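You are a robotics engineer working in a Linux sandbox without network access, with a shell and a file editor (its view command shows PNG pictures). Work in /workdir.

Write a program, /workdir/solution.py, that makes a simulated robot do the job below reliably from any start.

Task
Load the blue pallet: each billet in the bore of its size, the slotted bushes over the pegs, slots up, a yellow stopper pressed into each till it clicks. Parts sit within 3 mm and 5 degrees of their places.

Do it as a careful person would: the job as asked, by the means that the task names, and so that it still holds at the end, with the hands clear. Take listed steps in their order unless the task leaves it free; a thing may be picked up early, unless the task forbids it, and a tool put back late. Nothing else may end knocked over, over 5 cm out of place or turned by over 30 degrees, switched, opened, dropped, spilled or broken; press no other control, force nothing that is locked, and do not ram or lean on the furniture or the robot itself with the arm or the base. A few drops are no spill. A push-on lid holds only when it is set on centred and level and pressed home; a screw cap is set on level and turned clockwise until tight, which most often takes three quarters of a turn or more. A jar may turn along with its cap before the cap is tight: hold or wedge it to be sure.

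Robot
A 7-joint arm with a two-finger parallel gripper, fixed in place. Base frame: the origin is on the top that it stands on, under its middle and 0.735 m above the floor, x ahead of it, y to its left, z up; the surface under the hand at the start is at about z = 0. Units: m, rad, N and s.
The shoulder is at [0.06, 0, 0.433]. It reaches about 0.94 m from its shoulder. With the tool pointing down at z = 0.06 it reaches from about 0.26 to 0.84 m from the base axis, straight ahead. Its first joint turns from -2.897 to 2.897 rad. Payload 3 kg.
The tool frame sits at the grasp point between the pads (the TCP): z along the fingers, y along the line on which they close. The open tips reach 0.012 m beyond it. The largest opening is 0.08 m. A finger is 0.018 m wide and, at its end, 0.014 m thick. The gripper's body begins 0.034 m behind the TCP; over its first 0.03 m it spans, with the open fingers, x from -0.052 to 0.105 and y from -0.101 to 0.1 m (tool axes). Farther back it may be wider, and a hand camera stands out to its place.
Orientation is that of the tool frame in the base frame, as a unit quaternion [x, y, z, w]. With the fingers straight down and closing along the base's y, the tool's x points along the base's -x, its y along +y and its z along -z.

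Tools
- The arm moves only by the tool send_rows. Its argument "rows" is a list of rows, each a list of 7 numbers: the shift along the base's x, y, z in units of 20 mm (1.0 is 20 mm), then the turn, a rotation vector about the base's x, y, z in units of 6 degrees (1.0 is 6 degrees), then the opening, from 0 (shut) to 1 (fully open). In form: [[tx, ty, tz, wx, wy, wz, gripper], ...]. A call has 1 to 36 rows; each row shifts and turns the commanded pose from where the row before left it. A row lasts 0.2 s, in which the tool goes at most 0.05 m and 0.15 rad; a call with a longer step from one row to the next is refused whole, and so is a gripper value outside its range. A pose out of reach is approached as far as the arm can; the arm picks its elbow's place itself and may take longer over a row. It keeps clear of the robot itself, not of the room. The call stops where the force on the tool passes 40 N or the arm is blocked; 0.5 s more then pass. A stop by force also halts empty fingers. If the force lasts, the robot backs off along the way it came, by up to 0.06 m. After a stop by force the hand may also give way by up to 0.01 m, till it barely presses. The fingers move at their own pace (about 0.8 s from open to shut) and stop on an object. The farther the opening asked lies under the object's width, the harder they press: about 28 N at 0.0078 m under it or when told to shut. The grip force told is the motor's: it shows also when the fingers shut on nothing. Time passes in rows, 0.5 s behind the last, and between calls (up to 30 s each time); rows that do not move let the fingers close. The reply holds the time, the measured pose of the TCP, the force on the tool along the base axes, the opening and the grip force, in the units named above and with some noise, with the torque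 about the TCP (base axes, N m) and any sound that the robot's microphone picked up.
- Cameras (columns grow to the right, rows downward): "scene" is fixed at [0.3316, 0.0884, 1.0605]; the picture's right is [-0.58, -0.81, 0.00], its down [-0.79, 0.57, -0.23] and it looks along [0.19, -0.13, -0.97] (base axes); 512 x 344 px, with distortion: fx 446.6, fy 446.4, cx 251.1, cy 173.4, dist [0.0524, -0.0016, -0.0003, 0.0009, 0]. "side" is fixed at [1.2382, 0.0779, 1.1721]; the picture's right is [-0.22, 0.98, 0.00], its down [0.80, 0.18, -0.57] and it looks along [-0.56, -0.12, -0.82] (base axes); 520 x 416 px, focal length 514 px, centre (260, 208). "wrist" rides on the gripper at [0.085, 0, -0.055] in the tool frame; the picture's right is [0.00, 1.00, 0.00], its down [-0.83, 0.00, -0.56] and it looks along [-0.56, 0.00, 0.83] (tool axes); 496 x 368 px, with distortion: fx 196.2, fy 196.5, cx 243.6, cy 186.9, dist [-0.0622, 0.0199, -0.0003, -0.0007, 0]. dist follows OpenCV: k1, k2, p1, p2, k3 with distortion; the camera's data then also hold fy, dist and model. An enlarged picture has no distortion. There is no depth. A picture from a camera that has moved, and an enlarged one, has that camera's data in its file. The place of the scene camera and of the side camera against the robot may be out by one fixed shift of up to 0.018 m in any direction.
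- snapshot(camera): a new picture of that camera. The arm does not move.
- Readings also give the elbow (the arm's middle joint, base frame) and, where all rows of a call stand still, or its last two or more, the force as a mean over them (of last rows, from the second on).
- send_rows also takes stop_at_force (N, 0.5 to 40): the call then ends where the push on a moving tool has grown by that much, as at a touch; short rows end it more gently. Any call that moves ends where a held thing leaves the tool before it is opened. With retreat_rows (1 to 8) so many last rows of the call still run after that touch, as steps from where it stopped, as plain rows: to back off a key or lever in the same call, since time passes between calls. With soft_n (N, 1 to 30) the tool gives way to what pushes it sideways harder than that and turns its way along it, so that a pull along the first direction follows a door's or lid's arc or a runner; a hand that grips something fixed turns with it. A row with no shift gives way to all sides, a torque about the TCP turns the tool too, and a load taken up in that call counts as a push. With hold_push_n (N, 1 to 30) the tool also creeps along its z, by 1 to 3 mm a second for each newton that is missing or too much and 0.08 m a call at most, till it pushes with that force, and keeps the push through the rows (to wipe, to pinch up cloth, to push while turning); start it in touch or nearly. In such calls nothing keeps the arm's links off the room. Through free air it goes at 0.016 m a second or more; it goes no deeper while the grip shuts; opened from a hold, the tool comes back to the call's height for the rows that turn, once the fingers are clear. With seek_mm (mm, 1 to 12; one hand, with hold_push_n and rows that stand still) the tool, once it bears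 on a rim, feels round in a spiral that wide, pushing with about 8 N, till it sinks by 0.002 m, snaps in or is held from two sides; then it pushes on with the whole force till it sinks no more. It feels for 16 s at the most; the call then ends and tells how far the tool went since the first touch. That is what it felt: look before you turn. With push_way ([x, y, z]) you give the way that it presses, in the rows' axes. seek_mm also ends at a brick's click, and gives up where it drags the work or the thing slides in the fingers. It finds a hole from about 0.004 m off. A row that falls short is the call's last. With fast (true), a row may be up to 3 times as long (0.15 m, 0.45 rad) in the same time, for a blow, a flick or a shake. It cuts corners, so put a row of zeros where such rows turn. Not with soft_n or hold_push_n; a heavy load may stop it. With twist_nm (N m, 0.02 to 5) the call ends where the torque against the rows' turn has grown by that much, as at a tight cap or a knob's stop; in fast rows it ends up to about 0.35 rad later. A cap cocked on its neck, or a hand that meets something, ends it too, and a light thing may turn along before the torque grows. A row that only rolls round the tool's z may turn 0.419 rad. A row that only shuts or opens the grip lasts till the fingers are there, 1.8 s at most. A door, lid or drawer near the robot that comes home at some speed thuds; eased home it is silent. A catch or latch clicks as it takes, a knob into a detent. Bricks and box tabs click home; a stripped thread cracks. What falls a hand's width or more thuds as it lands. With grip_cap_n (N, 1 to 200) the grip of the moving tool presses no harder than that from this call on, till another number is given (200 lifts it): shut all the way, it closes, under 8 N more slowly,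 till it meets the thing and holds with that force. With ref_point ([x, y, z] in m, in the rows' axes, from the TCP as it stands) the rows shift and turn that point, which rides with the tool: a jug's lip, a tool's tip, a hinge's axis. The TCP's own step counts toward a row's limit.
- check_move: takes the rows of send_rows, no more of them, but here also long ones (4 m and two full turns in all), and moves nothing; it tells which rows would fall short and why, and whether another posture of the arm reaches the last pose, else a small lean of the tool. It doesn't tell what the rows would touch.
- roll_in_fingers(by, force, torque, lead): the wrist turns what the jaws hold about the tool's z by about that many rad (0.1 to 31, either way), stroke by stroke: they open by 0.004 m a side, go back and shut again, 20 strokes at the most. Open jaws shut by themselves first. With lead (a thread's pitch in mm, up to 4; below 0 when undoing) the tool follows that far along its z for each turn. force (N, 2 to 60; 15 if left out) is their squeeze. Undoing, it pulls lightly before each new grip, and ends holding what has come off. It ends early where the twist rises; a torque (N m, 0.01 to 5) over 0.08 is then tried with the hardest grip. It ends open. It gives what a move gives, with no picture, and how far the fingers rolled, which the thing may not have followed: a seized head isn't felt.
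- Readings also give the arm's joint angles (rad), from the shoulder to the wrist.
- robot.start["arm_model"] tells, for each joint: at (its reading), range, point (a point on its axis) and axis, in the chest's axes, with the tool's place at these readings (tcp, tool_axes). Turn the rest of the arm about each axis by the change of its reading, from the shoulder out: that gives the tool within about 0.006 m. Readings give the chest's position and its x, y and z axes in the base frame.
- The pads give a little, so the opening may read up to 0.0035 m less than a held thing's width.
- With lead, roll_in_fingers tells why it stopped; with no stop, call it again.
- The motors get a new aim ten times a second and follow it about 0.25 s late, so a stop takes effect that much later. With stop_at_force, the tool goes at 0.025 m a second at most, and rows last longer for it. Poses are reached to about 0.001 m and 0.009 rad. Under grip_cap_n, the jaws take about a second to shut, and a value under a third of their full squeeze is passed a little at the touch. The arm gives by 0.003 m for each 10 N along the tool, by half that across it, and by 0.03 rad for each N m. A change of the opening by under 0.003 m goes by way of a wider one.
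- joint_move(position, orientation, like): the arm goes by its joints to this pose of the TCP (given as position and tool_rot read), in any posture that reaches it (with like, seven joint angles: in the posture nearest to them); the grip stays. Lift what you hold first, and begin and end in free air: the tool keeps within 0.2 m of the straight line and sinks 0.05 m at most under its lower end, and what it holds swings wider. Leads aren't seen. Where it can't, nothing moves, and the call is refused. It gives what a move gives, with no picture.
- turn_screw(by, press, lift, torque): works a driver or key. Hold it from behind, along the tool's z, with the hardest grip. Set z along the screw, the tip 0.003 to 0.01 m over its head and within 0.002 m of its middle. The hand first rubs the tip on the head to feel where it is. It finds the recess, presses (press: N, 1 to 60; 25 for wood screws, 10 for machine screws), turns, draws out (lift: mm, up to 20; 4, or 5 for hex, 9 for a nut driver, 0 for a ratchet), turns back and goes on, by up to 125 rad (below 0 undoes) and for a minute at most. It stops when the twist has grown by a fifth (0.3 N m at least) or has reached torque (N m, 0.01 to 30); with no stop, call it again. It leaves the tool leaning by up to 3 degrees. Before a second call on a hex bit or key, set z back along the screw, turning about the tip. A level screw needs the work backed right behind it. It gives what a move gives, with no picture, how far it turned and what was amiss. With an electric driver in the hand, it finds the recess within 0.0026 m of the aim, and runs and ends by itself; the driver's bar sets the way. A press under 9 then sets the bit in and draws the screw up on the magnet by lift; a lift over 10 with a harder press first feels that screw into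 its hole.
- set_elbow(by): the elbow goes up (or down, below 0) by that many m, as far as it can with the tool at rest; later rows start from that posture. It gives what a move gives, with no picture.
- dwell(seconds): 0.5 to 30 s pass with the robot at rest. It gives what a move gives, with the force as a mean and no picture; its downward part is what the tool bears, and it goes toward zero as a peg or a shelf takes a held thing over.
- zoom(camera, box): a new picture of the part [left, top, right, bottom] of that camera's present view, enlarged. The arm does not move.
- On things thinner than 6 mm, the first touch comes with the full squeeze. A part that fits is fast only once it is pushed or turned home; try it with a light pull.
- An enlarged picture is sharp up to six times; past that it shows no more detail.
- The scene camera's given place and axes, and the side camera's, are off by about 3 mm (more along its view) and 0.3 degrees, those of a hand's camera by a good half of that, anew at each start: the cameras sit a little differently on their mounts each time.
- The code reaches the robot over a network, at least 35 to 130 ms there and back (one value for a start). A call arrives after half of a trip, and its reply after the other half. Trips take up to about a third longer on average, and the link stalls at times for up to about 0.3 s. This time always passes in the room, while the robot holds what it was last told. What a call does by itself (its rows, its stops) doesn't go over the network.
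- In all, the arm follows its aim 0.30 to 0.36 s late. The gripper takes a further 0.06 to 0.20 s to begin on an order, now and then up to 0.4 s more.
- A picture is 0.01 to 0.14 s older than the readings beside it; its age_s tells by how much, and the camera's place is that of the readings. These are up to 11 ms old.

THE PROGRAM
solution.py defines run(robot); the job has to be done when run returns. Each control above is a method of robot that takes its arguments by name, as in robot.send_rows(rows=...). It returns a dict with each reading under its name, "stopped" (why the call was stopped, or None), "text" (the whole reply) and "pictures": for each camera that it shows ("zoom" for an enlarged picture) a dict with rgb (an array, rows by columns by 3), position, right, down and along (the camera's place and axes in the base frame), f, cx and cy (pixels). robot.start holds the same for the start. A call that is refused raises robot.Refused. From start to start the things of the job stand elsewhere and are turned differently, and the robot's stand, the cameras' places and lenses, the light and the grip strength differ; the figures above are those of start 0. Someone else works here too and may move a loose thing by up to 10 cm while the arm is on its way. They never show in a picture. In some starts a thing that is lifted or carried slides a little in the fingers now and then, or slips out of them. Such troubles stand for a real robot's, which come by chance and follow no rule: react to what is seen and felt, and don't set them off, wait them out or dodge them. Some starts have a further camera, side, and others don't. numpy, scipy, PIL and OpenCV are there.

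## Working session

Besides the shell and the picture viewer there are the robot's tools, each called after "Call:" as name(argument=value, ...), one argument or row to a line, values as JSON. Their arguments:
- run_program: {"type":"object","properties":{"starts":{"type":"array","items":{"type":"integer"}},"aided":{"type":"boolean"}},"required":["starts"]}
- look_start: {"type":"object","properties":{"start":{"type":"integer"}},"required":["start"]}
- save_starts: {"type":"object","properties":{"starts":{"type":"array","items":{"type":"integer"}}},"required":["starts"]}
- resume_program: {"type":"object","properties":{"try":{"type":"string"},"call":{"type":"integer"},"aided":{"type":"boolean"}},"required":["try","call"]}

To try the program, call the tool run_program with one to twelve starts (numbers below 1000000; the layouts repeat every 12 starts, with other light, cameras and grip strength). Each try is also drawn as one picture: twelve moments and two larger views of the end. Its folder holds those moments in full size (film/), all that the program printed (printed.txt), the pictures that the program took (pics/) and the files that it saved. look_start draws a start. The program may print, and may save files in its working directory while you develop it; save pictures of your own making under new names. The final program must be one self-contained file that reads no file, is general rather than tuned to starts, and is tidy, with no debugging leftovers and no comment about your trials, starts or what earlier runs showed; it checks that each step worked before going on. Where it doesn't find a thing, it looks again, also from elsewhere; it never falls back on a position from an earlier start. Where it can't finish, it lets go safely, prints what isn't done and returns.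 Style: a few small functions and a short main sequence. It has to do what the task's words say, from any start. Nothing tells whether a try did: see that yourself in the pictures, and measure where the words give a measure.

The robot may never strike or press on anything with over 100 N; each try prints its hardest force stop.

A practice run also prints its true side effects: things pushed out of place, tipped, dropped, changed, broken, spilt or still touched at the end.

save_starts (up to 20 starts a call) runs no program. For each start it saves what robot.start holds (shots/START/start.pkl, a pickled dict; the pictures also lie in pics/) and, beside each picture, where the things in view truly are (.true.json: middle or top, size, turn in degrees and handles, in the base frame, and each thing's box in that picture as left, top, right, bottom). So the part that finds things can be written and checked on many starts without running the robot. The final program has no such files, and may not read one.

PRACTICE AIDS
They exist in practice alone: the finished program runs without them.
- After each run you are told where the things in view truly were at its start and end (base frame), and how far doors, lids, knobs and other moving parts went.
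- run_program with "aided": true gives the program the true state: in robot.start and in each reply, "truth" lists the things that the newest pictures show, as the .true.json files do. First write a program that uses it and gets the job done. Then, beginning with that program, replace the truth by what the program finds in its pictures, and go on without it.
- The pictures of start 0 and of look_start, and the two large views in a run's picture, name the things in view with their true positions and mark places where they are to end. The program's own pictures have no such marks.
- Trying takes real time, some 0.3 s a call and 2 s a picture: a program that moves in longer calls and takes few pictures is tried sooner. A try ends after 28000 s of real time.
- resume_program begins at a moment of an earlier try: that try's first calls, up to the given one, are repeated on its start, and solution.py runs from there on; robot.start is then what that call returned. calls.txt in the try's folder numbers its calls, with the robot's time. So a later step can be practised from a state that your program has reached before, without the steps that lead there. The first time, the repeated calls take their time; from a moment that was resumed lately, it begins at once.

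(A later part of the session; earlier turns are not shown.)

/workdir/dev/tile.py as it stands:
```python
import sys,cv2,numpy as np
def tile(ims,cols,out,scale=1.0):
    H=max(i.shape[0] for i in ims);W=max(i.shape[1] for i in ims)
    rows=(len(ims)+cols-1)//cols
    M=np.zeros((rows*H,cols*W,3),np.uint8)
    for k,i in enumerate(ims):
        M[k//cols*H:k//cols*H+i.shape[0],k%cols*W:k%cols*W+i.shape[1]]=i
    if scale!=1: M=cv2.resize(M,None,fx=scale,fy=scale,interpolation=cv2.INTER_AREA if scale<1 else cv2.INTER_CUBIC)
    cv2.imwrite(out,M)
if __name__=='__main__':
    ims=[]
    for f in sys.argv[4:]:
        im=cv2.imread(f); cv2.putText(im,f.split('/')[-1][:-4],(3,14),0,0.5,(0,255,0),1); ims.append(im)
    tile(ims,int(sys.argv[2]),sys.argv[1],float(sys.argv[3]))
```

```bash
cd /workdir/dev; cat p3_plan.py
```

```text
# ---------------------------------------------------------------- planning

STANDOFF = 0.06  # the hand comes in along its own axis from this far
TRAVEL_HEIGHT = 0.16  # of the empty hand
CLEARANCE = 0.02  # under a carried part
PICK_MARGIN, DROP_MARGIN = 0.016, 0.009  # by how much the fingers stand wider than the part
REGRIP_COST, MOST_COST = 2.5, 40
REACH = 0.55  # of the map of the bench, from the pallet
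YAWS = np.radians(np.arange(-90, 181, 15))  # from the azimuth
TILTS = np.radians([0, 10, 20, 30, 36, 42, 50, 58, 65])
SHALLOWS = (0, 0.003, 0.006, 0.008)  # how far the TCP may stay short of a fallen part's axis
ROBOT_FOOT = [Solid(np.zeros(3), np.eye(3), np.array([-0.15, -0.22, 0.06]), np.array([0.15, 0.22, 0.1]), False),
              Solid(SHOULDER * (1, 1, 0), np.eye(3), np.array([-0.093, -0.093, 0.1]), np.array([0.093, 0.093, 0.6]), True)]
WRIST_UNDERSIDE = ring(0.04, -0.06 * UP)[0][::5]

Grip = namedtuple("Grip", "place turn width")  # the tool in the frame of the part; turn is in yaw and tilt
Plan = namedtuple("Plan", "cost part grip source target seat")  # a part goes from pose to pose, maybe into a seat


@dataclass
class Bench:
    """What is known of the bench."""
    pallet: np.ndarray
    grid: Grid
    ground: list  # places where something was seen to stand on the bench
    filled: list = field(default_factory=list)  # seats
    parts: list = field(default_factory=list)  # the loose ones
    clutter: np.ndarray = None  # the heights of all other things
    fixtures: np.ndarray = None  # the same in the first survey
    first_views: list = None  # of that survey
    lost: np.ndarray = None  # where the hand was when something last went wrong
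    snags: list = field(default_factory=list)  # poses of the tool that have given trouble

    @cached_property
    def surround(self):
        return ndimage.maximum_filter(self.clutter, 7)

    def solids(self):
        return [solid for part in self.parts for solid in part_solids(part)] + pallet_model(self.pallet, self.filled)[1]

    def without(self, part):
        return replace(self, parts=[other for other in self.parts if other is not part])

    def open_seats(self):
        """The seats that can take a part now; a stopper's has to wait for its bush."""
        return [seat for index, seat in enumerate(SEATS) if seat not in self.filled
                and (seat.kind is not STOPPER or SEATS[index - len(COLUMNS)] in self.filled)]

    def missing(self):
        """The kinds of the parts that are neither loaded nor found."""
        kinds = [seat.kind for seat in SEATS if seat not in self.filled]
        for part in self.parts:
            kinds.remove(part.kind)
        return kinds

    def heights(self):
        heights = self.clutter
        for solid in self.solids() + ROBOT_FOOT:
            enter, leave = ray_span(solid, self.grid.points(1), -UP)
            heights = np.where(enter < leave, np.maximum(heights, 1 - enter), heights)
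        return heights

    def vacate(self, points):
        """Cut the clutter down under points that the hand has reached."""
        lowest = np.full(self.clutter.shape, 1.0)
        np.minimum.at(lowest, self.grid.cells(points), points[:, 2] - 0.005)
        self.clutter = np.clip(ndimage.minimum_filter(lowest, 3), self.pallet[2], self.clutter)

    def over_ground(self, points):
        return Delaunay(self.ground).find_simplex(points[..., :2]) >= 0


def tool_on(part_pose, grip):
    return wrapped(placed(part_pose, grip.place) + np.r_[0, 0, 0, grip.turn])


def part_in(tool_pose, grip):
    return placed(tool_pose - np.r_[0, 0, 0, grip.turn], -grip.place)


def raised(pose):
    return lifted(pose, max(TRAVEL_HEIGHT - pose[2], 0))


def wrist_of(pose):
    """The wrist's middle from the shoulder (ahead, aside, up), and the hand's dip; also for arrays of poses."""
    x, y, z, yaw, tilt = pose
    back, aside = np.sin(tilt) * np.cos(yaw - azimuth(pose)), np.sin(tilt) * np.sin(yaw - azimuth(pose))
    dip = np.arctan2(np.cos(tilt), -back)
    return (np.hypot(x - SHOULDER[0], y) + 0.207 * back - 0.088 * np.sin(dip), 0.207 * aside,
            z - SHOULDER[2] + 0.207 * np.cos(tilt) - 0.088 * np.cos(dip), dip)


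def strain(pose):
    """Near 0 in the middle of the arm's range, and over 1 where the elbow or the wrist can't give the pose."""
    ahead, aside, up, dip = wrist_of(pose)
    span = np.sqrt(ahead ** 2 + aside ** 2 + up ** 2)
    corner = np.arccos(np.clip((span ** 2 + 0.3928 ** 2 - 0.3266 ** 2) / (2 * span * 0.3928), -1, 1))
    bend = dip + np.arctan2(up, ahead) - corner - 0.21
    roll = pose[3] - azimuth(pose) - np.pi / 4
    return np.abs([(span - 0.47) / 0.245, (bend - 1.3) / 1.75, roll / 2.62, pose[4] / 1.35]).max(0)


@lru_cache
def hand_points(opening, sweep):
    """Points on the faces of the hand as it comes in along its axis, in the tool frame."""
    points = []
    for low, high in hand_boxes(opening):
        low = low - UP * sweep
        steps = [np.linspace(a, b, int((b - a) / 0.008) + 2) for a, b in zip(low, high)]
        lattice = np.stack(np.meshgrid(*steps), -1).reshape(-1, 3)
        points.append(lattice[((lattice == low) | (lattice == high)).any(1)])
    return np.vstack(points)


def arm_points(pose, tool_points):
    """Points of the tool frame at a pose, together with the underside of the wrist."""
    wrist = placed((*SHOULDER, azimuth(pose), 0), wrist_of(pose)[:3])[:3]
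    return np.vstack([pose[:3] + tool_points @ tool_axes(pose).T, wrist + WRIST_UNDERSIDE])


def pose_cost(bench, pose, opening, solids):
    """Infinite where the hand can't be; else it grows as the hand comes near things or the end of its reach."""
    if strain(pose) > 1:
        return np.inf
    points = arm_points(pose, hand_points(opening, STANDOFF))
    points = points[points[:, 2] < max(0.14, pose[2] + 0.05)]
    gaps = [points[:, 2].min() - bench.pallet[2]]
    for solid in solids:
        gaps.append(distance(solid, points).min())
        if min(gaps) < 0.002:
            return np.inf
    worst = max(strain(p) for p in (pose, backed(pose, STANDOFF), raised(backed(pose, STANDOFF))))
    cells = bench.grid.cells(points)
    buried, near = (max((tops[cells] + 0.004 - points[:, 2]).max(), 0) for tops in (bench.clutter, bench.surround))
    snags = [snag - pose for snag in bench.snags if np.linalg.norm((snag - pose)[:3]) < 0.03]
    if worst > 1 or buried > 0.08 or len(snags) > 3:
        return np.inf
    trouble = sum(1 + 4 * (abs(snag[3]) < 0.5 and abs(snag[4]) < 0.3) for snag in snags)
    tight = sum(max(1 - gap / 0.012, 0) ** 2 for gap in gaps)
    return 2 * tight + buried / 0.01 + near / 0.06 + 15 * max(worst - 0.9, 0) + trouble


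def stances(part):
    """The poses that all describe a part as it rests, for it is round and a billet's ends are alike."""
    yaw, tilt = part.pose[3:]
    if lies(part):
        angles = [(yaw, tilt), (yaw + np.pi, -tilt)] + [(yaw + np.pi, tilt), (yaw, -tilt)] * (part.kind in BILLETS)
    else:
        angles = [(azimuth(part.pose) + turn, either) for turn in YAWS for either in ((0,) if upright(part) else (np.pi, -np.pi))]
    return [placed(np.r_[middle(part), pair], -UP * part.kind.stack[-1][2] / 2) for pair in angles]


def upright_grips(kind):
    """Ever more tilted grips, deep and shallow, in which the fingertips end at the same height of the part."""
    for tilt in TILTS:
        along = np.array([np.sin(tilt), 0, np.cos(tilt)])
        for shallow in (0, 0.006) if tilt > 0.5 else (0,):
            height = kind.tip + (0.012 - shallow) * along[2] + 0.009 * along[0]
            yield 3 * tilt ** 2 + 100 * shallow, Grip(UP * height + shallow * along, (0, tilt), 2 * kind.stack[-1][0])


def righting_grips(kind):
    """Grips across a part's widest place from all round, in which the wrist can stand it up; clear of the palm."""
    radius, length = max(kind.stack)[0], kind.stack[-1][2]
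    for shallow, hold, tilt in product(SHALLOWS, kind.holds, np.radians(np.arange(-180, 180, 4))):
        along = np.array([np.sin(tilt), 0, np.cos(tilt)])
        if max(-hold * along[2], (length - hold) * along[2]) + radius * abs(along[0]) - shallow < 0.031:
            yield 150 * shallow, Grip(UP * hold + shallow * along, (0, tilt), 2 * radius)


def shifting_grips(part):
    """Grips that only serve to move a lying part: by its ends or, as a stopper is so stubby, from any side."""
    length, rest = part.kind.stack[-1][2], part.pose[4]
    yaws = np.radians(np.arange(15, 360, 15) if part.kind is STOPPER else (90, 270))
    for shallow, yaw, tilt in product(SHALLOWS, yaws, (0, 0.35, 0.7)):
        along = tool_axes((0, 0, 0, yaw, tilt))[:, 2] @ axes_of((0, 0, 0, 0, rest))
        yield 150 * shallow + 1, Grip(UP * length / 2 - shallow * along, (yaw, tilt - rest), length)


def grips(part):
    if upright(part):
        return upright_grips(part.kind)
    return [*righting_grips(part.kind), *(shifting_grips(part) if lies(part) else ())]


def serves(plan, goal, seat):
    """Whether a pick suits a goal: a seat takes only an upright part, and a shifting grip can't tilt one."""
    if seat:
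        return upright(plan.part) and plan.grip.turn[1] <= goal.kind.lean
    return not plan.grip.turn[0] or np.isclose(abs(goal.pose[4]), abs(plan.part.pose[4]))


def best_stances(bench, part, margin):
    """A function of a grip and a liked yaw of the tool that gives the cost and the pose of a part's best stance."""
    solids = [solid for solid in bench.solids() if np.linalg.norm(solid.origin - part.pose[:3]) < 0.3] + ROBOT_FOOT
    poses = stances(part)

    def best_stance(grip, liked):
        tools = [tool_on(pose, grip) for pose in poses]
        costs = [pose_cost(bench, tool, grip.width + margin, solids) + 0.08 * abs(tool[3] - liked) for tool in tools]
        return min(costs), poses[np.argmin(costs)]

    return best_stance


def picks(bench, part):
    """The ways to pick a part up, as plans that have no target yet, the cheapest first."""
    best_stance, plans = best_stances(bench.without(part), part, PICK_MARGIN), []
    for cost, grip in grips(part):
        pick_cost, source = best_stance(grip, azimuth(part.pose))
        plans.append(Plan(cost + pick_cost, part, grip, source, None, None))
    return sorted(plans, key=lambda plan: plan.cost)


def best_plan(bench, plans, goal, seat, bound):
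    """The cheapest way, under a bound, to bring a part to a goal after one of its picks; None if there is none."""
    best, best_stance = None, best_stances(bench.without(plans[0].part), goal, DROP_MARGIN)
    for plan in plans:
        if plan.cost < bound and serves(plan, goal, seat):
            drop_cost, target = best_stance(plan.grip, tool_on(plan.source, plan.grip)[3])
            if plan.cost + drop_cost < bound:
                bound = plan.cost + drop_cost
                best = plan._replace(cost=bound, target=target, seat=seat)
    return best


def free_spots(bench):
    """The roomiest places in easy reach that lie well inside the area where there is known to be bench."""
    grid, floor = bench.grid, bench.pallet[2]
    room, inside = (ndimage.distance_transform_edt(free) * grid.cell
                    for free in (bench.heights() < floor + 0.02, bench.over_ground(grid.xy)))
    radius = np.linalg.norm(grid.xy - SHOULDER[:2], axis=-1)
    score = (np.minimum(room, 0.11) + np.minimum(inside, 0.03) - 0.2 * np.abs(radius - 0.45) + 1) * (inside > 0)
    return [np.r_[grid.xy[cell], floor] for cell in grid.peaks(score, 4, 0.03) if room[cell] > 0.025 and inside[cell]]


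def plan_for(bench, part, seat, spots, bound, staged=False):
    """The first move, at the cost of all, of the cheapest way to seat a part, with changes of grip at free spots."""
    plans, others = picks(bench, part), bench.without(part)
    best = best_plan(bench, plans, Part(part.kind, placed(bench.pallet, seat.place)), seat, bound)
    for tilt in [tilt for tilt in part.kind.rests if tilt < abs(part.pose[4]) + (-0.1 if staged else 0.1)]:
        for spot, turn in product(spots, (-2.2, -3.1, -1.3, 0.5, -0.4, 1.4) if tilt else (0,)):
            limit, rest = (best.cost if best else bound) - REGRIP_COST, rested(part.kind, spot, azimuth(spot) + turn, tilt)
            plan = best_plan(bench, plans, rest, None, limit)
            onward = plan and plan_for(others, rest, seat, [spot], limit - plan.cost, staged=True)
            if onward:
                best = plan._replace(cost=plan.cost + onward.cost + REGRIP_COST)
            if best and tilt:
                return best
    return best


def next_plan(bench, seat):
    """The best move towards filling a seat; None if there is none. A part that is at a seat of its own stays there."""
    def at(part, seat):
        return np.linalg.norm((middle(part) - placed(bench.pallet, seat.place)[:3])[:2]) < 0.028

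    alike = [other for other in bench.open_seats() if other.kind is seat.kind]
    parts = [part for part in bench.parts if at(part, seat)]
    parts = parts or [part for part in bench.parts if not any(at(part, other) for other in alike)]
    best = None
    for part in sorted([part for part in parts if part.kind is seat.kind], key=lambda part: abs(part.pose[4])):
        best = plan_for(bench, part, seat, free_spots(bench.without(part)), best.cost if best else MOST_COST) or best
    return best


def least_heights(tops, cell, points):
    """For each cell of a map of heights, how high over it the origin of some points must be for all to clear it."""
    depths = np.full((71, 71), -1.0)
    np.maximum.at(depths, Grid((0, 0), 35 * cell, cell).cells(points), -points[:, 2])
    return -ndimage.grey_erosion(-tops, footprint=depths > -1, structure=depths)


def cheapest_path(places, risks, first, last):
    """The way through a lattice, never back along its first axis, with the least sum of length times risk."""
    index = np.arange(risks.size).reshape(risks.shape)
    steps = [index[step] - index[0, 1, 1] for step in product(range(2), range(3), range(3))]
    fro = np.repeat(index[:-1, 1:-1, 1:-1], len(steps))
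    to, places = fro + np.resize(steps, len(fro)), places.reshape(risks.size, -1)
    costs = np.linalg.norm(places[fro] - places[to], axis=1) * risks.flat[to]
    before = dijkstra(csr_matrix((costs, (fro, to)), (risks.size,) * 2), indices=index[first], return_predecessors=True)[1]
    path = [index[last]]
    while path[-1] != index[first]:
        path.append(before[path[-1]])
    return np.unravel_index(path[::-1], risks.shape)


def lowest_way(bench, tops, start, goal, bulk, careful):
    """Poses from start to goal that keep the hand low and in reach; a careful way also keeps off the bench's edges."""
    grid = Grid(bench.grid.corner + REACH, REACH, 2 * bench.grid.cell)
    turns = np.linspace(start, goal, int(np.linalg.norm((goal - start)[3:]) / 0.25) + 2)
    heights = np.array([least_heights(tops[::2, ::2], grid.cell, bulk(turn)) for turn in [*turns, goal]])
    heights = np.maximum(heights, 0 if careful else TRAVEL_HEIGHT)
    poses = np.array([np.dstack([grid.points(z), np.full(grid.xy.shape, turn[3:])]) for z, turn in zip(heights, [*turns, goal])])
    rise = (heights - heights.min((1, 2), keepdims=True)) / CLEARANCE
    risks = 1 + rise + ndimage.gaussian_filter(rise + 4 * careful * ~bench.over_ground(grid.xy), (0, 2, 2))
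    risks += 300 * np.maximum(strain(np.moveaxis(poses, -1, 0)) - 0.92, 0)
    nodes = cheapest_path(poses * (1, 1, 0.5, 0.04, 0.04), risks, (0, *grid.cells(start)), (len(turns) - 1, *grid.cells(goal)))
    return np.vstack([start, ndimage.uniform_filter1d(poses[nodes], 3, axis=0)[1:-1], goal])


def best_route(bench, start, goal, opening, load=()):
    """A way that clears all things, down to a goal or to as near over it as is surely free.

    A load is kept low, so that a slip does the least harm.
    """
    def bulk(pose):
        hand = arm_points(pose, hand_points(opening, 0)) - lifted(pose, 0.008)[:3]
        return np.vstack([hand, np.reshape(load, (-1, 3)) @ tool_axes(pose).T - UP * CLEARANCE])

    heights, loaded = bench.heights(), len(load) > 0
    heights = heights + np.clip(heights - bench.pallet[2], 0, 0.005)
    tops = [ndimage.maximum_filter(heights, size) for size in (1, 3, 5, 7)]  # the margin narrows at the ends
    route, stride = lowest_way(bench, tops[-1], start, goal, bulk, loaded), 2 if loaded else 5
    for index, pose in enumerate(route):
        points = bulk(pose) + (*pose[:2], 0)
        pose[2] = (tops[min(index, len(route) - 1 - index, 3)][bench.grid.cells(points)] - points[:, 2]).max()
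    end = lifted(goal, max(route[-1, 2] - goal[2], 0))
    least = 0 if loaded else np.linspace(raised(start)[2], raised(goal)[2], len(route))
    route[:, 2] = np.maximum(ndimage.maximum_filter1d(route[:, 2], 2 * stride + 1), least)
    return [*route[:-1:stride], route[-1], end]
```

```bash
cd /workdir/dev; cat p4_arm.py p5_job.py
```

```text
# ---------------------------------------------------------------- the arm

FULL_OPENING = 0.08


class Surprise(Exception):
    """Something isn't as it was expected; the bench has to be looked over again."""


class Snag(Surprise):
    """A surprise that may be down to the pose of the hand."""


def camera_axes(picture):
    return Rotation.from_matrix(np.c_[picture["right"], picture["down"], picture["along"]]).as_matrix()


def view_of(picture, eye, axes, blinds=(), gains=1):
    centre = np.array([picture["cx"], picture["cy"]]) - 0.5
    return View(picture["rgb"] * gains, picture["f"], centre, eye, axes, list(blinds))


class Arm:
    """The robot with its latest readings, the opening that is asked for and the hand camera's calibration."""

    def __init__(self, robot):
        self.robot, self.now, self.opening, self.clicked = robot, robot.start, FULL_OPENING, False
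        self.mount = CAMERA_PLACE, self.axes().T @ camera_axes(robot.start["pictures"]["wrist"])
        self.gains, self.grip = np.ones(3), None

    def axes(self):
        return Rotation.from_quat(self.now["tool_rot"]).as_matrix()

    def pose(self):
        axes = self.axes()
        return wrapped(np.r_[self.now["position"], np.arctan2(-axes[0, 1], axes[1, 1]), np.arctan2(axes[2, 0], -axes[2, 2])])

    def holds(self):
        return self.opening == 0 and self.now["width"] > 0.005

    def send(self, rows, **options):
        """Run rows of a shift and a turn; gives why they were stopped, or None."""
        held = self.holds()
        self.now = self.robot.send_rows(rows=[[*map(float, row), self.opening / FULL_OPENING] for row in rows], **options)
        self.clicked |= "snap" in str(self.now.get("heard"))
        if held and self.opening == 0 and (not self.holds() or "left the tool" in str(self.now["stopped"])):
            raise Surprise("the part has slipped out of the fingers")
        return self.now["stopped"]

    def move(self, path, pace=0.045, **options):
        """Go through poses on straight lines, by at most `pace` a row; gives why it stopped short, or None."""
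        poses = [self.pose()]
        for goal in path:
            change = goal - poses[-1]
            count = int(max(np.linalg.norm(change[:3]) / pace, np.linalg.norm(change[3:]) / 0.12)) + 1
            poses += list(np.linspace(poses[-1], goal, count + 1)[1:])
        poses = poses[1:] + poses[-1:]
        for first in range(0, len(poses), 36):
            frames = [(self.pose()[:3], self.axes())] + [(p[:3], tool_axes(p)) for p in poses[first:first + 36]]
            rows = [np.r_[(b - a) / 0.02, Rotation.from_matrix(to @ fro.T).as_rotvec(degrees=True) / 6]
                    for (a, fro), (b, to) in zip(frames, frames[1:])]
            if self.send(rows, **options):
                return self.now["stopped"]
        return None

    def go(self, path, within=0.015, **options):
        """Move, and make sure that the end of the path is reached."""
        self.move(path, **options)
        miss = np.abs(self.pose() - path[-1])
        if miss[:3].max() > within or miss[3:].max() > 0.08:
            raise Snag("the hand didn't get to where it should")

    def rise(self, height):
        """Go straight up to a height, and come in from the end of the arm's reach if need be."""
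        pose = lifted(self.pose(), max(height - self.pose()[2], 0))
        path = [raised(self.pose()), pose]
        if strain(pose) > 0.9:
            path[1] = np.r_[placed((*SHOULDER[:2], pose[2], azimuth(pose), 0), (0.48, 0, 0))[:3], pose[3], 0]
        self.move(path)

    def mend_posture(self):
        """Bring the elbow back over the line from the shoulder to the hand when it has drifted off it."""
        if abs(self.now["joint angles"][2]) > 0.6:
            self.rise(0.3)
            heading, yaw = azimuth(self.pose()), self.pose()[3]
            with suppress(self.robot.Refused):
                self.now = self.robot.joint_move(position=self.now["position"], orientation=self.now["tool_rot"],
                                                 like=[heading, 0.3, 0, 2.2, 0, 0.6, heading - yaw])

    def set_opening(self, opening):
        self.opening = opening
        self.send(np.zeros((1, 6)))

    def look(self, point, half_angle):
        """An enlarged picture of the hand camera round a point."""
        place, axes, lens = self.pose()[:3], self.axes(), self.robot.start["pictures"]["wrist"]
        eye, eye_axes = place + axes @ self.mount[0], axes @ self.mount[1]
        local, size = (point - eye) @ eye_axes, np.array(lens["rgb"].shape[1::-1])
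        half = np.minimum(lens["f"] * half_angle / size[0], 0.5) * size
        centre = np.clip((lens["cx"], lens["cy"]) + lens["f"] * local[:2] / local[2], half, size - half)
        box = np.rint([centre - half, centre + half]).astype(int).ravel().tolist()
        picture = self.robot.zoom(camera="wrist", box=box)["pictures"]["zoom"]
        blinds = [Solid(place, axes, low, high, False) for low, high in hand_boxes(self.now["width"])[:7]]
        return view_of(picture, eye, eye_axes, blinds, self.gains)

    def look_from(self, station, point=None, half_angle=0.8):
        """Take the camera to a pose high over the bench, and picture a point or all that lies before the fingers."""
        pose = np.r_[station[:3] - tool_axes(station) @ CAMERA_PLACE, station[3:]]
        if self.pose()[2] < pose[2] - 0.05:
            self.rise(pose[2])
        self.go([pose])
        return self.look(station[:3] + tool_axes(station) @ SIGHT_LINE if point is None else point, half_angle)

    def overview(self):
        size = self.robot.start["pictures"]["scene"]["rgb"].shape[1::-1]
        picture = self.robot.zoom(camera="scene", box=[0, 0, *size])["pictures"]["zoom"]
        return view_of(picture, np.array(picture["position"]), camera_axes(picture))


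# ---------------------------------------------------------------- looking over the bench

SURVEY_HEIGHT = 0.42
SURVEY_LINE = ((0.24, 0.35), (0.38, 0.35), (0.52, 0.3), (0.62, 0.05))  # the camera's radius and tilt
SURVEY_SIDES = ((-0.3, -0.1, 0.1, 0.3), (0.2, 0, -0.2))  # the second only if a part is missed
COARSE, FINE = (0.003, 0.002, 0.001), (0.004, 0.002, 0.001, 0.0007)  # how far edges are sought, round by round


def survey_stations(heading, sides):
    """Poses of the camera to and fro over the bench."""
    return [placed((*SHOULDER[:2], SURVEY_HEIGHT, heading, 0), (min(radius, np.sqrt(0.63 ** 2 - side ** 2)), side, 0), tilt)
            for index, side in enumerate(sides) for radius, tilt in SURVEY_LINE[::(-1) ** index]]


def pallet_views(arm, pallet):
    aims = [np.r_[pallet[:3] + UP * PLATE[2], azimuth(pallet) + yaw, tilt]
            for yaw, tilt in ((2.9, 0.15), (1.5, 0), (-1.3, 0), (0, 0.35))]
    return [arm.look_from(np.r_[aim[:3] - 0.27 * tool_axes(aim) @ SIGHT_LINE, aim[3:]]) for aim in aims]


def search_pallet(arm):
    """Find the pallet with the fixed camera, else by taking the hand camera round."""
    pallet = find_pallet(arm.overview())
    for heading in (0, -0.7, 0.7, -1.4, 1.4):
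        if pallet is None:
            pallet = find_pallet(arm.look_from(survey_stations(heading, [0])[1]))
    if pallet is None:
        raise Surprise("the pallet is not to be seen")
    return pallet


def first_look(arm):
    """Find the pallet and calibrate the hand camera on it."""
    arm.rise(0.35)
    views = pallet_views(arm, search_pallet(arm))
    pallet = find_pallet(views[-1])
    if pallet is None:
        raise Surprise("the pallet has gone")
    pallet, error = calibrate(views, pallet)
    if min(support([view], pallet_model(pallet, [])).mean() for view in views) < 0.6:
        raise Surprise("the pictures of the pallet don't agree")
    arm.mount, arm.gains = nudged(*arm.mount, error), white_balance(views, pallet)
    corners = [placed(pallet, PLATE * (x, y, 0))[:2] for x in (-1, 1) for y in (-1, 1)]
    return Bench(pallet, Grid(pallet, REACH, 0.004), corners, lost=pallet)


def track_pallet(bench, views):
    """Correct the pallet's pose, as it is loose; tells whether it was near enough to its last place for that."""
    pose = fit(views, lambda p: pallet_model(p, bench.filled), bench.pallet, (0.005, 0.005, 0.0005, 0.03, 0), FINE)
    held = support(views, pallet_model(pose, bench.filled))
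    if len(held) < 60 or held.mean() < 0.5:
        return False
    bench.pallet = pose
    return True


def regain_pallet(bench, views):
    """Track the pallet, and seek it in one view after the other if it has been moved."""
    for view in views:
        if track_pallet(bench, views):
            return
        found = find_pallet(view, bench.filled)
        if found is not None:
            bench.pallet = np.r_[found[:2], bench.pallet[2], found[3:]]
    raise Surprise("the pallet is not to be seen")


def map_clutter(bench, views):
    floor, solids = bench.pallet[2], bench.solids()
    gaps = np.min([distance(solid, bench.grid.points(floor + 0.01)) for solid in solids], 0)
    bench.clutter = np.where(gaps < 0.008, floor, clutter_heights(views, bench.grid, floor, solids + ROBOT_FOOT[:1]))


def suspects(bench):
    """Where to look for a missing part: first at small things that are new, and near where it was lost."""
    grid, floor = bench.grid, bench.pallet[2]
    weights = 0.3 * (bench.clutter > floor) + 0.7 * (bench.clutter > ndimage.maximum_filter(bench.fixtures, 3))
    score = ndimage.gaussian_filter(weights, 1.5) - ndimage.gaussian_filter(weights, 8)
    nearness = 0.4 + np.exp(-((grid.xy - bench.lost[:2]) ** 2).sum(-1) / 0.2 ** 2)
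    places = [(score[cell], grid.xy[cell]) for cell in grid.peaks(score * nearness, 6, 0.03)]
    places += [(0.2, placed(bench.pallet, PLATE * (x, 0, 0))[:2]) for x in (-0.5, 0.5)] + [(0.15, bench.lost[:2])]
    places.sort(key=lambda place: -place[0] * nearness[grid.cells(place[1])])
    return [np.r_[xy, level_at(bench.pallet, xy)] for _, xy in places]


def solids_beside(bench, seat):
    return pallet_model(bench.pallet, [other for other in bench.filled if other != seat])[1]


def seat_sighting(views, bench, seat, kind):
    """A part of some kind that stands in a seat, however far it is in."""
    others = solids_beside(bench, seat)
    guesses = [Part(kind, lifted(placed(bench.pallet, seat.place), rise)) for rise in np.arange(0, seat.depth, 0.004)]
    return max((refine(views, guess, others, FINE[1:], rise=0.004) for guess in guesses), key=lambda found: found.evidence)


def discounted(bench, found):
    """A part lies only after a fall, so edges that were there in the first survey don't speak for a lying one."""
    if not lies(found.part) or found.support < 0.5:
        return found
    return found._replace(support=found.support - 0.4 * refine(bench.first_views, found.part, [], COARSE[1:]).support)


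def inspect(bench, views, point):
    """The missing parts that close views of a place show, in whatever way they rest there."""
    kinds, others = list(dict.fromkeys(bench.missing())), bench.solids()
    sightings = [refine(views, guess, others, COARSE) for kind in kinds for guess in resting_guesses(views, point, kind)
                 if abs(level_at(bench.pallet, middle(guess)) - point[2]) < 0.01]
    sightings += [seat_sighting(views, bench, seat, kind) for seat in bench.open_seats() for kind in kinds]
    known = bench.parts + [part for part in pallet_parts(bench.pallet, bench.filled) if part.kind is not PEG]
    return best_parts([discounted(bench, found) for found in sightings], bench.missing(), known, 0.58)


def find_parts(arm, bench, views, stations):
    """Find the loose parts: those that stand where they stood, then by close looks from the stations the others."""
    first, known, bench.parts = bench.fixtures is None, bench.parts, []
    guesses = standing_guesses(views, bench.pallet, list(dict.fromkeys(bench.missing())))
    sightings = [refine(views, guess, bench.solids() + ROBOT_FOOT, COARSE) for guess in guesses]
    bench.parts = [part for part in best_parts(sightings, bench.missing(), [], 0.52)
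                   if first or any(np.linalg.norm(part.pose - turned(old.pose, 0)) < 0.005 for old in known)]
    map_clutter(bench, views)
    if first:
        bench.fixtures, bench.first_views = bench.clutter, list(views)
    for point in suspects(bench):
        clear = [station for station, view in zip(stations, views[-len(stations):]) if view.shows(point, view.blinds + ROBOT_FOOT)]
        if bench.missing() and clear:
            nearest = sorted(clear, key=lambda station: np.linalg.norm(station[:3] - point))[:3]
            bench.parts += inspect(bench, [arm.look_from(station, point, 0.25) for station in nearest], point)
    new = [found for found in sightings if bench.fixtures[bench.grid.cells(found.part.pose)] < bench.pallet[2] + 0.02]
    bench.parts += best_parts(new, bench.missing(), bench.parts, 0.6)


def take_stock(arm, bench):
    """Picture the bench from above, and find the pallet, the loose parts and the heights of all else."""
    views = []
    for sides in SURVEY_SIDES:
        arm.mend_posture()
        stations = survey_stations(azimuth(bench.pallet), sides)
        views += [arm.look_from(station) for station in stations]
        regain_pallet(bench, views)
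        find_parts(arm, bench, views, stations)
        map_clutter(bench, views)
        bench.ground += [part.pose[:2] for part in bench.parts]
        if not bench.missing():
            return


def is_home(views, bench, seat):
    def model_at(pose):
        return part_model(Part(seat.kind, pose), others)

    home, others = placed(bench.pallet, seat.place), solids_beside(bench, seat)
    pose = fit(views, model_at, home, (0.002, 0.002, 0.004, 0, 0), COARSE)
    held = support(views, model_at(pose))
    return len(held) > 25 and held.mean() > 0.5 and pose[2] - home[2] < 0.001 + seat.depth / 4


def check_pallet(arm, bench):
    """Look at the pallet from four sides; only the seats whose parts are seen to be home count as filled."""
    views = pallet_views(arm, bench.pallet)
    regain_pallet(bench, views)
    bench.filled = [seat for seat in bench.filled if is_home(views, bench, seat)]


# ---------------------------------------------------------------- handling

def pick(arm, bench, plan):
    """Look at a part from close by and grip it where it is now; gives that pose of it."""
    part, arm.grip = Part(plan.part.kind, plan.source), plan.grip
    arm.mend_posture()
    arm.opening = arm.grip.width + PICK_MARGIN
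    arm.go(best_route(bench, arm.pose(), backed(tool_on(part.pose, arm.grip), STANDOFF), arm.opening))
    sighting = refine([arm.look(middle(part), 0.45)], part, bench.solids(), FINE)
    if sighting.support < (0.5 if lies(part) else 0.6):
        raise Snag(f"the {part.kind.name} is no longer where it was")
    pose = tool_on(sighting.part.pose, arm.grip)
    arm.go([backed(pose, STANDOFF - 0.01), pose], within=0.003, pace=0.01, soft_n=20, stop_at_force=6)
    bench.vacate(arm_points(pose, hand_points(arm.opening, STANDOFF)))
    arm.set_opening(0)
    if abs(arm.now["width"] + 0.001 - arm.grip.width) > 0.003:
        raise Snag(f"the fingers missed the {part.kind.name}")
    return sighting.part.pose


def carry(arm, bench, kind, target):
    """Take the held part off its place and bring it to a pose."""
    pose = arm.pose()
    part = Part(kind, part_in(pose, arm.grip))
    load = (part_edges(part, pose[:3])[0] - pose[:3]) @ tool_axes(pose)
    clear = lifted(pose, 0.004)
    if level_at(bench.pallet, middle(part)) == bench.pallet[2]:
        clear = backed(clear, CLEARANCE - 0.004)
    arm.go([clear, *best_route(bench, clear, tool_on(target, arm.grip), arm.grip.width, load)], pace=0.025)


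def held_part(arm, view, kind):
    """The part as it sits in the fingers now, for it may have slid down or swung; None if it can't be made out."""
    expected, pivot = part_in(arm.pose(), arm.grip), backed(arm.pose(), -0.008)
    best, best_support = None, 0.5
    for swing, slide in product((0, -0.2, 0.2, -0.4, 0.4, -0.6, 0.6, -0.8, 0.8), np.linspace(0, 0.5, 7)):
        foot = (lifted(expected, -slide * kind.stack[-1][2]) - pivot)[:3] @ axes_of(pivot)
        guess = np.r_[placed(pivot + (0, 0, 0, 0, swing), foot)[:3], expected[3], expected[4] + swing]
        pose = fit([view], lambda p: part_model(Part(kind, p)), guess, (0.002, 0.002, 0.004, 0, 0.06), FINE[1:] + (0.0005,) * 2)
        held = support([view], part_model(Part(kind, pose)), 0.0005).mean() - 0.1 * abs(swing)
        if held > best_support:
            best, best_support = Part(kind, pose), held
    return best


def hover(arm, bench, kind, pose):
    """Bring the held part to a pose and measure the grip there, again if it has changed; gives the picture."""
    for _ in range(3):
        carry(arm, bench, kind, pose)
        view = arm.look(pose[:3], 0.6)
        part, tool = held_part(arm, view, kind), arm.pose()
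        if part is None:
            break
        change = part.pose - part_in(tool, arm.grip)
        arm.grip = arm.grip._replace(place=(tool - part.pose)[:3] @ axes_of(part.pose), turn=(tool - part.pose)[3:])
        view.blinds += part_solids(part)
        if np.linalg.norm(change[:3]) < 0.008 and abs(change[4]) < 0.1:
            break
    return view


def lower(arm, target, seat):
    """Lower the held part until it bears. Press a stopper till it clicks, and feel for the hole if a part sticks."""
    def stuck():
        return part_in(arm.pose(), arm.grip)[2] - target[2] > 0.007

    snaps, arm.clicked = bool(seat) and seat.kind is STOPPER, False
    arm.move([tool_on(lifted(target, -0.008), arm.grip)], pace=0.003, soft_n=5, stop_at_force=15 if snaps else 7)
    if seat and (not arm.clicked if snaps else stuck()):
        arm.send(np.zeros((5, 6)), hold_push_n=25 if snaps else 10, seek_mm=4, push_way=[0, 0, -1])
    if stuck() and not arm.clicked:
        raise Snag("the part doesn't go down")


def let_go(arm):
    arm.set_opening(min(max(arm.now["width"] + DROP_MARGIN, arm.opening), FULL_OPENING))
    arm.move([backed(arm.pose(), STANDOFF)], pace=0.015)


def deliver(arm, bench, kind, target, seat=None):
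    """Bring the held part to a target, unless it already stands in it, and let go of it there."""
    depth = seat.depth if seat else 0
    if not seat or np.linalg.norm((part_in(arm.pose(), arm.grip) - target)[:2]) > 0.003:
        view = hover(arm, bench, kind, lifted(target, depth + CLEARANCE))
        if seat:
            if not track_pallet(bench, [view]):
                raise Surprise("the pallet is no longer where it was")
            target = turned(placed(bench.pallet, seat.place), target[3])
        arm.go([tool_on(lifted(target, depth + 0.004), arm.grip)], within=0.005, pace=0.005, soft_n=20, stop_at_force=6)
    lower(arm, target, seat)
    let_go(arm)


def confirm_seated(arm, bench, seat):
    view = arm.look(placed(bench.pallet, seat.place)[:3] + UP * 0.03, 0.6)
    bench.filled.append(seat)
    track_pallet(bench, [view])
    if not is_home([view], bench, seat):
        bench.filled.remove(seat)
        raise Surprise(f"the {seat.kind.name} isn't home")


def carry_out(arm, bench, plan):
    """Pick and place a part. If it can't be placed it is put back, and a pose that gave trouble is noted."""
    bench.parts, source, kind = bench.without(plan.part).parts, None, plan.part.kind
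    try:
        source = pick(arm, bench, plan)
        deliver(arm, bench, kind, plan.target, plan.seat)
        if plan.seat:
            confirm_seated(arm, bench, plan.seat)
        else:
            bench.parts.append(Part(kind, plan.target))
    except Surprise as surprise:
        bench.lost = plan.source if source is None else arm.pose()
        if isinstance(surprise, Snag):
            bench.snags.append(tool_on(plan.source if source is None else plan.target, plan.grip))
        if source is not None and arm.holds():
            bench.lost = source
            deliver(arm, bench, kind, source)
        raise


def load_pallet(arm, bench):
    """Fill the seats in their order, passing over any for which there is no part or no way."""
    for seat in SEATS:
        for _ in range(6):
            plan = seat in bench.open_seats() and next_plan(bench, seat)
            if not plan:
                break
            carry_out(arm, bench, plan)


def free_hand(arm):
    """Set down whatever is still held, let go and draw back."""
    with suppress(Surprise):
        if arm.holds():
            arm.move([lifted(arm.pose(), -arm.pose()[2])], pace=0.005, stop_at_force=5)
    let_go(arm)
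    arm.rise(TRAVEL_HEIGHT)


def run(robot):
    arm, bench, patience = Arm(robot), None, 15
    while patience > 0 and (bench is None or bench.open_seats()):
        try:
            bench = bench or first_look(arm)
            take_stock(arm, bench)
            load_pallet(arm, bench)
            check_pallet(arm, bench)
            patience -= 5
        except (Surprise, robot.Refused) as surprise:
            print(f"Looking again: {surprise}")
            free_hand(arm)
            patience -= 1
    undone = [seat.kind.name for seat in SEATS if bench is None or seat not in bench.filled]
    print(f"Not loaded: {', '.join(undone)}" if undone else "The pallet is loaded.")
```

```bash
cd /workdir/dev; cat p8_inject.py p9_debug.py; cat lib.py; cat ed.py; cat t25.py; cat show.sh
```

```text
# ---- development only: let parts fall in mid-carry
import random as _rnd
_I={'n':0,'on':False}
_carry=carry
def carry(arm,bench,kind,target):
    if 'rng' not in _I: _I['rng']=_rnd.Random(int(arm.robot.start['pictures']['scene']['rgb'].sum()))
    _I['on']=_I['n']<INJECT_MAX and _I['rng'].random()<INJECT_P[kind.name[:2] if kind.name[0]=='s' else 'b']
    _I['z']=arm.pose()[2]
    try: _carry(arm,bench,kind,target)
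    finally: _I['on']=False
_send=Arm.send
def _isend(self,rows,**o):
    if not _I['on'] or len(rows)<8: return _send(self,rows,**o)
    _I['on']=False; _I['n']+=1
    z=np.cumsum([r[2] for r in rows])*0.02
    i=_I['rng'].choices(range(len(rows)-3),weights=np.maximum(z[1:-2],0.001)**2)[0]
    w=(self.now['width']+0.012)/0.08
    R=[[*map(float,r),w if i<=k<i+2 else 0.0] for k,r in enumerate(rows[:i+3])]+[[0.0]*7]*2
    self.now=self.robot.send_rows(rows=R)
    _log('!! INJECT lift %.0f'%(1000*z[i+1]),self.now['position'],self.now['width'])
    if not self.holds(): raise Surprise('the part has slipped out of the fingers')
    return _send(self,rows[i+3:],**o) if len(rows)>i+3 else None
Arm.send=_isend
INJECT_MAX,INJECT_P=6,{'b':0.35,'sl':0.45,'st':0.45}


# ---- development only
import time as _t, traceback as _tb, pickle as _pk
np.set_printoptions(precision=4,suppress=True,linewidth=200)
_L=[]; _S={}
def _log(*a): _L.append(' '.join(str(x) for x in a))
class _Proxy:
    def __init__(s,r): s.r=r; s.start=r.start; s.Refused=r.Refused; s.n=0; s.truth=None
    def __getattr__(s,name):
        def call(**k):
            o=getattr(s.r,name)(**k); s.n+=1
            if o.get('truth'): s.truth=o['truth']
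            opt={a:b for a,b in k.items() if a not in('rows','position','orientation','like')}
            if name=='zoom': _log('  #%d zoom'%s.n,k['box'])
            elif 'position' in o: _log('  #%d t%.0f'%(s.n,o.get('time',0)),name[:4],len(k.get('rows',[])),opt,o['position'],'w',o['width'],'F',o['contact_force'],'J',np.round(o['joint angles'],1).tolist(),o.get('heard') or '',('STOP '+o['stopped'][:110]) if o['stopped'] else '')
            else: _log('  #%d'%s.n,name,o['text'][:200])
            return o
        return call
def _wrap(name,show):
    f=globals()[name]
    def g(*a,**k):
        t=_t.process_time(); r=f(*a,**k)
        try:
            m=show(r,*a)
            if m is not None: _log(name,m,'(%.1fs)'%(_t.process_time()-t))
        except Exception as e: _log(name,'logfail',repr(e))
        return r
    globals()[name]=g
def _true(p):
    T=[x for x in _S['r'].truth or [] if 'centre' in x]
    if not T: return ''
    x=min(T,key=lambda x:np.linalg.norm(np.array(x['centre'])-middle(p)))
    return 'est-true %s'%np.round((middle(p)-x['centre'])*1000,1)
def _g(g): return 'grip %s %s'%(np.round(g.place*1000,1),np.round(np.degrees(g.turn),1))
def _p(p): return '%s%s'%(p.kind.name[:2],np.round(p.pose,3).tolist())
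_wrap('next_plan',lambda r,b,s:' '.join(map(str,('\n== %s cost %.2f'%(r.part.kind.name,r.cost),r.source,_g(r.grip),r.target,'SEAT' if r.seat else 'STAGE'))) if r else '\n== NO PLAN '+s.kind.name)
_wrap('find_parts',lambda r,arm,b,*a:([_p(p) for p in b.parts],'MISSING',[k.name for k in b.missing()]))
_wrap('suspects',lambda r,b:np.round(r,3).tolist() if b.missing() else None)
_wrap('inspect',lambda r,b,v,pt:(pt,[_p(p) for p in r]))
_wrap('best_parts',lambda r,s,w,k,least:[(_p(x.part),round(float(x.support),2),int(x.evidence)) for x in sorted(s,key=lambda x:-x.evidence)[:3]] if least==0.58 else None)
_wrap('calibrate',lambda r,*a:(r[0],r[1]*1000))
_wrap('track_pallet',lambda r,b,v:(r,b.pallet,round(float(support(v,pallet_model(b.pallet,b.filled)).mean()),2)))
def _held(r,arm,view,kind):
    if r is None: return 'NONE'
    grip=arm.grip; pose=arm.pose(); g=grip._replace(place=(pose[:3]-r.pose[:3])@axes_of(r.pose),turn=pose[3:]-r.pose[3:])
    return _g(g),'was',_g(grip),round(float(support([view],part_model(r),0.0005).mean()),2),_true(r)
_wrap('held_part',_held)
_wrap('lower',lambda r,arm,target,seat:('rise %.1f'%(1000*(part_in(arm.pose(),arm.grip)[2]-target[2])),arm.clicked))
def _home(r,v,b,seat):
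    home,others=placed(b.pallet,seat.place),solids_beside(b,seat); m=lambda p:part_model(Part(seat.kind,p),others)
    pose=fit(v,m,home,(0.002,0.002,0.004,0,0),COARSE)
    return bool(r),seat.kind.name[:2],'views',len(v),'sup %.2f'%support(v,m(pose)).mean(),'off',np.round(1000*(pose-home)[:3],1).tolist()
_wrap('is_home',_home)
_wrap('best_route',lambda r,*a:('z',[int(p[2]*1000) for p in r],'strain %.2f'%max(map(strain,r))))
_refine=refine
def refine(views,part,others,reaches,**k):
    r=_refine(views,part,others,reaches,**k)
    if len(reaches)>3:
        alt=''
        _log('refine',part.kind.name[:2],np.round((r.part.pose-part.pose)*1000,1),'%.2f/%d'%(r.support,r.evidence),alt,_true(r.part))
    return r
_print=print
def print(*a): _print(*a); _log('!!',*a)
_run=run
def run(robot):
    _S['r']=_Proxy(robot)
    try: _run(_S['r'])
    except Exception: print(_tb.format_exc()[-900:])
    finally: open('log.txt','w').write('\n'.join(_L)+'\n')
exec(open('dev/load.py').read())
KK={k.name:k for k in BILLETS+[BUSH,STOPPER]}
def truth(s):
    T={}
    for f in sorted(glob.glob(f'shots/{s}/pics/*.true.json')+glob.glob(f'shots/{s+12}/pics/*.true.json')):
        j=json.load(open(f)); j=j if isinstance(j,list) else j.get('things',j)
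        for t in j:
            T[(t['name'],tuple(np.round(t.get('centre',t.get('top')),2)))]=t
    return list(T.values())
def data(s):
    d=pickle.load(open(f'runs/018_start{12+s}/survey.pkl','rb'))
    for k in('pv','views','oblique'): d[k]=[unview(v) if v else None for v in d[k]]
    g=white_balance(d['pv'],d['pallet']); d['gains']=g
    for v in d['views']+d['oblique']: v.rgb=np.clip(v.rgb*g,0,255).astype(np.float32)
    return d
def hm(h):
    im=cv2.applyColorMap(np.clip(h/0.2*255,0,255).astype(np.uint8),cv2.COLORMAP_JET)
    return cv2.resize(im[::-1,::-1],None,fx=2,fy=2,interpolation=cv2.INTER_NEAREST)
def crop(v,p,r=40,sc=2.5):
    u=v.project(np.array(p)); M=np.float32([[sc,0,(r-u[0])*sc],[0,sc,(r-u[1])*sc]])
    return cv2.warpAffine(v.rgb[...,::-1],M,(int(2*r*sc),)*2,flags=cv2.INTER_CUBIC)
def sights(s): return [Sighting(Part(KK[n],p),a,e) for n,p,a,e in pickle.load(open(f'/tmp/sight{s}.pkl','rb'))]
def pmap(f,xs):
    from multiprocessing import Pool
    with Pool(2) as pool: return pool.map(f,xs,1)
def picview(f):
    j=json.load(open(f[:-4]+'.json')); im=cv2.imread(f)[...,::-1].astype(float)
    return View(im,j['f'],np.array([j['cx'],j['cy']])-.5,np.array(j['position']),np.c_[j['right'],j['down'],j['along']],[])
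def pics(run):
    """call number -> picture file"""
    calls=[int(l.split()[0]) for l in open(f'runs/{run}/calls.txt') if l.split()[-1]=='zoom']
    fs=sorted(glob.glob(f'runs/{run}/pics/*_zoom.png'),key=lambda f:int(f.split('/')[-1].split('_')[0]))
    return dict(zip(calls,fs))
def runviews(run):
    """calibrated, white-balanced views of a run by call number (lazy), and the pallet"""
    P=pics(run); ks=list(P); pv=[picview(P[k]) for k in ks[1:5]]
    for v in pv: v.rgb=v.rgb.astype(np.float32)
    pallet,err=calibrate(pv,find_pallet(pv[-1])); g=white_balance(pv,pallet)
    def get(k):
        v=picview(P[k]); v.eye,v.axes=nudged(v.eye,v.axes,err); v.rgb=v.rgb*g; return v
    return ks,get,pallet
def sub(f,*pairs):
    p=open(f).read()
    for a,b in zip(pairs[::2],pairs[1::2]):
        assert p.count(a)==1,(f,a,p.count(a))
        p=p.replace(a,b)
    open(f,'w').write(p)
def between(f,a,b,new):
    p=open(f).read(); i=p.index(a); j=p.index(b,i) if b else len(p)
    open(f,'w').write(p[:i]+new+p[j:])
P1,P2,P3,P4,P5,P9=['dev/'+n+'.py' for n in 'p1_model p2_vision p3_plan p4_arm p5_job p9_debug'.split()]
exec(open('dev/lib.py').read())
ims=[]
for run,ks in (('021_start110',(83,85)),('021_start106',(115,117)),('021_start102',(82,))):
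    P=pics(run); ims+=[cv2.resize(cv2.imread(P[k]),(496,368)) for k in ks]
P=pics('021_start102'); k=[k for k in P if k>120][0]; print(k)
ims.append(cv2.resize(cv2.imread(P[k]),(496,368)))
cv2.imwrite('dev/a.png',np.vstack([np.hstack(ims[:3]),np.hstack(ims[3:])]))
#!/bin/bash
for d in "$@"; do echo "=== $d"; grep -nE "^==|^!!|STOP|^find_parts|^inspect.*\['|is_home \(False|^refine.* 0\.[0-5][0-9]/" $d/log.txt | grep -vE "push on|changed by as|SEAT \(" | sed "s/; the commanded.*//; s/np.float64//g; s/, -\?0.0, -\?0.0\]/]/g; s/Looking again: //; s/'//g; s/  */ /g" | awk '/find_parts/{i=index($0,"MISSING"); n=split(substr($0,1,i),a,"\\], "); print substr($0,1,14) " ..." a[n-2] "] " a[n-1] " " substr($0,i); next}{print}' | cut -c1-${W:-190}; done
```

```bash
cd /workdir; OMP_NUM_THREADS=1 timeout 300 python3 dev/t25.py && ls -la dev/a.png; cat dev/load.py
```

```text
121
-rw-r--r-- 1 agent agent 1293250 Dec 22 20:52 dev/a.png
import pickle,glob,json,sys,time
sys.path.insert(0,'dev')
from tile import tile
exec(''.join(open(f).read() for f in sorted(glob.glob('dev/p[1-5]_*.py'))))
np.set_printoptions(precision=4,suppress=True,linewidth=160)
def mk(r,mount):
    p=r['pic']; c=np.array([p['cx'],p['cy']])-.5
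    if r['cam']!='wrist': return View(p['rgb'],p['f'],c,p['position'],np.c_[p['right'],p['down'],p['along']],[])
    R=Rotation.from_quat(r['now']['tool_rot']).as_matrix(); t=np.array(r['now']['position'])
    return View(p['rgb'],p['f'],c,t+R@mount[0],R@mount[1],[Solid(t,R,lo,hi,False) for lo,hi in hand_boxes(r['now']['width'])[:7]])
def mount0(st):
    R=Rotation.from_quat(st['tool_rot']).as_matrix(); p=st['pictures']['wrist']
    return CAMERA_PLACE,Rotation.from_matrix(R.T@np.c_[p['right'],p['down'],p['along']]).as_matrix()
KN={'thirty five millimetre billet':BILLETS[3],'thirty millimetre billet':BILLETS[2],'twenty five millimetre billet':BILLETS[1],'twenty millimetre billet':BILLETS[0],'slotted bush':BUSH,'bush stopper':STOPPER}
def draw(view,models,scale=1):
    im=cv2.resize(view.rgb[...,::-1],None,fx=scale,fy=scale,interpolation=cv2.INTER_CUBIC).copy()
    for m in models:
        e=trace(view,m,0.0008)
        for u,s in zip(view.project(e.points),e.support): cv2.circle(im,tuple(np.round(((u+.5)*scale-.5)*16).astype(int)),14,(0,int(255*s),int(255*(1-s))),-1,cv2.LINE_AA,4)
    return im
def unview(d): return View(**{**d,'blinds':[Solid(*b) for b in d['blinds']]})
```

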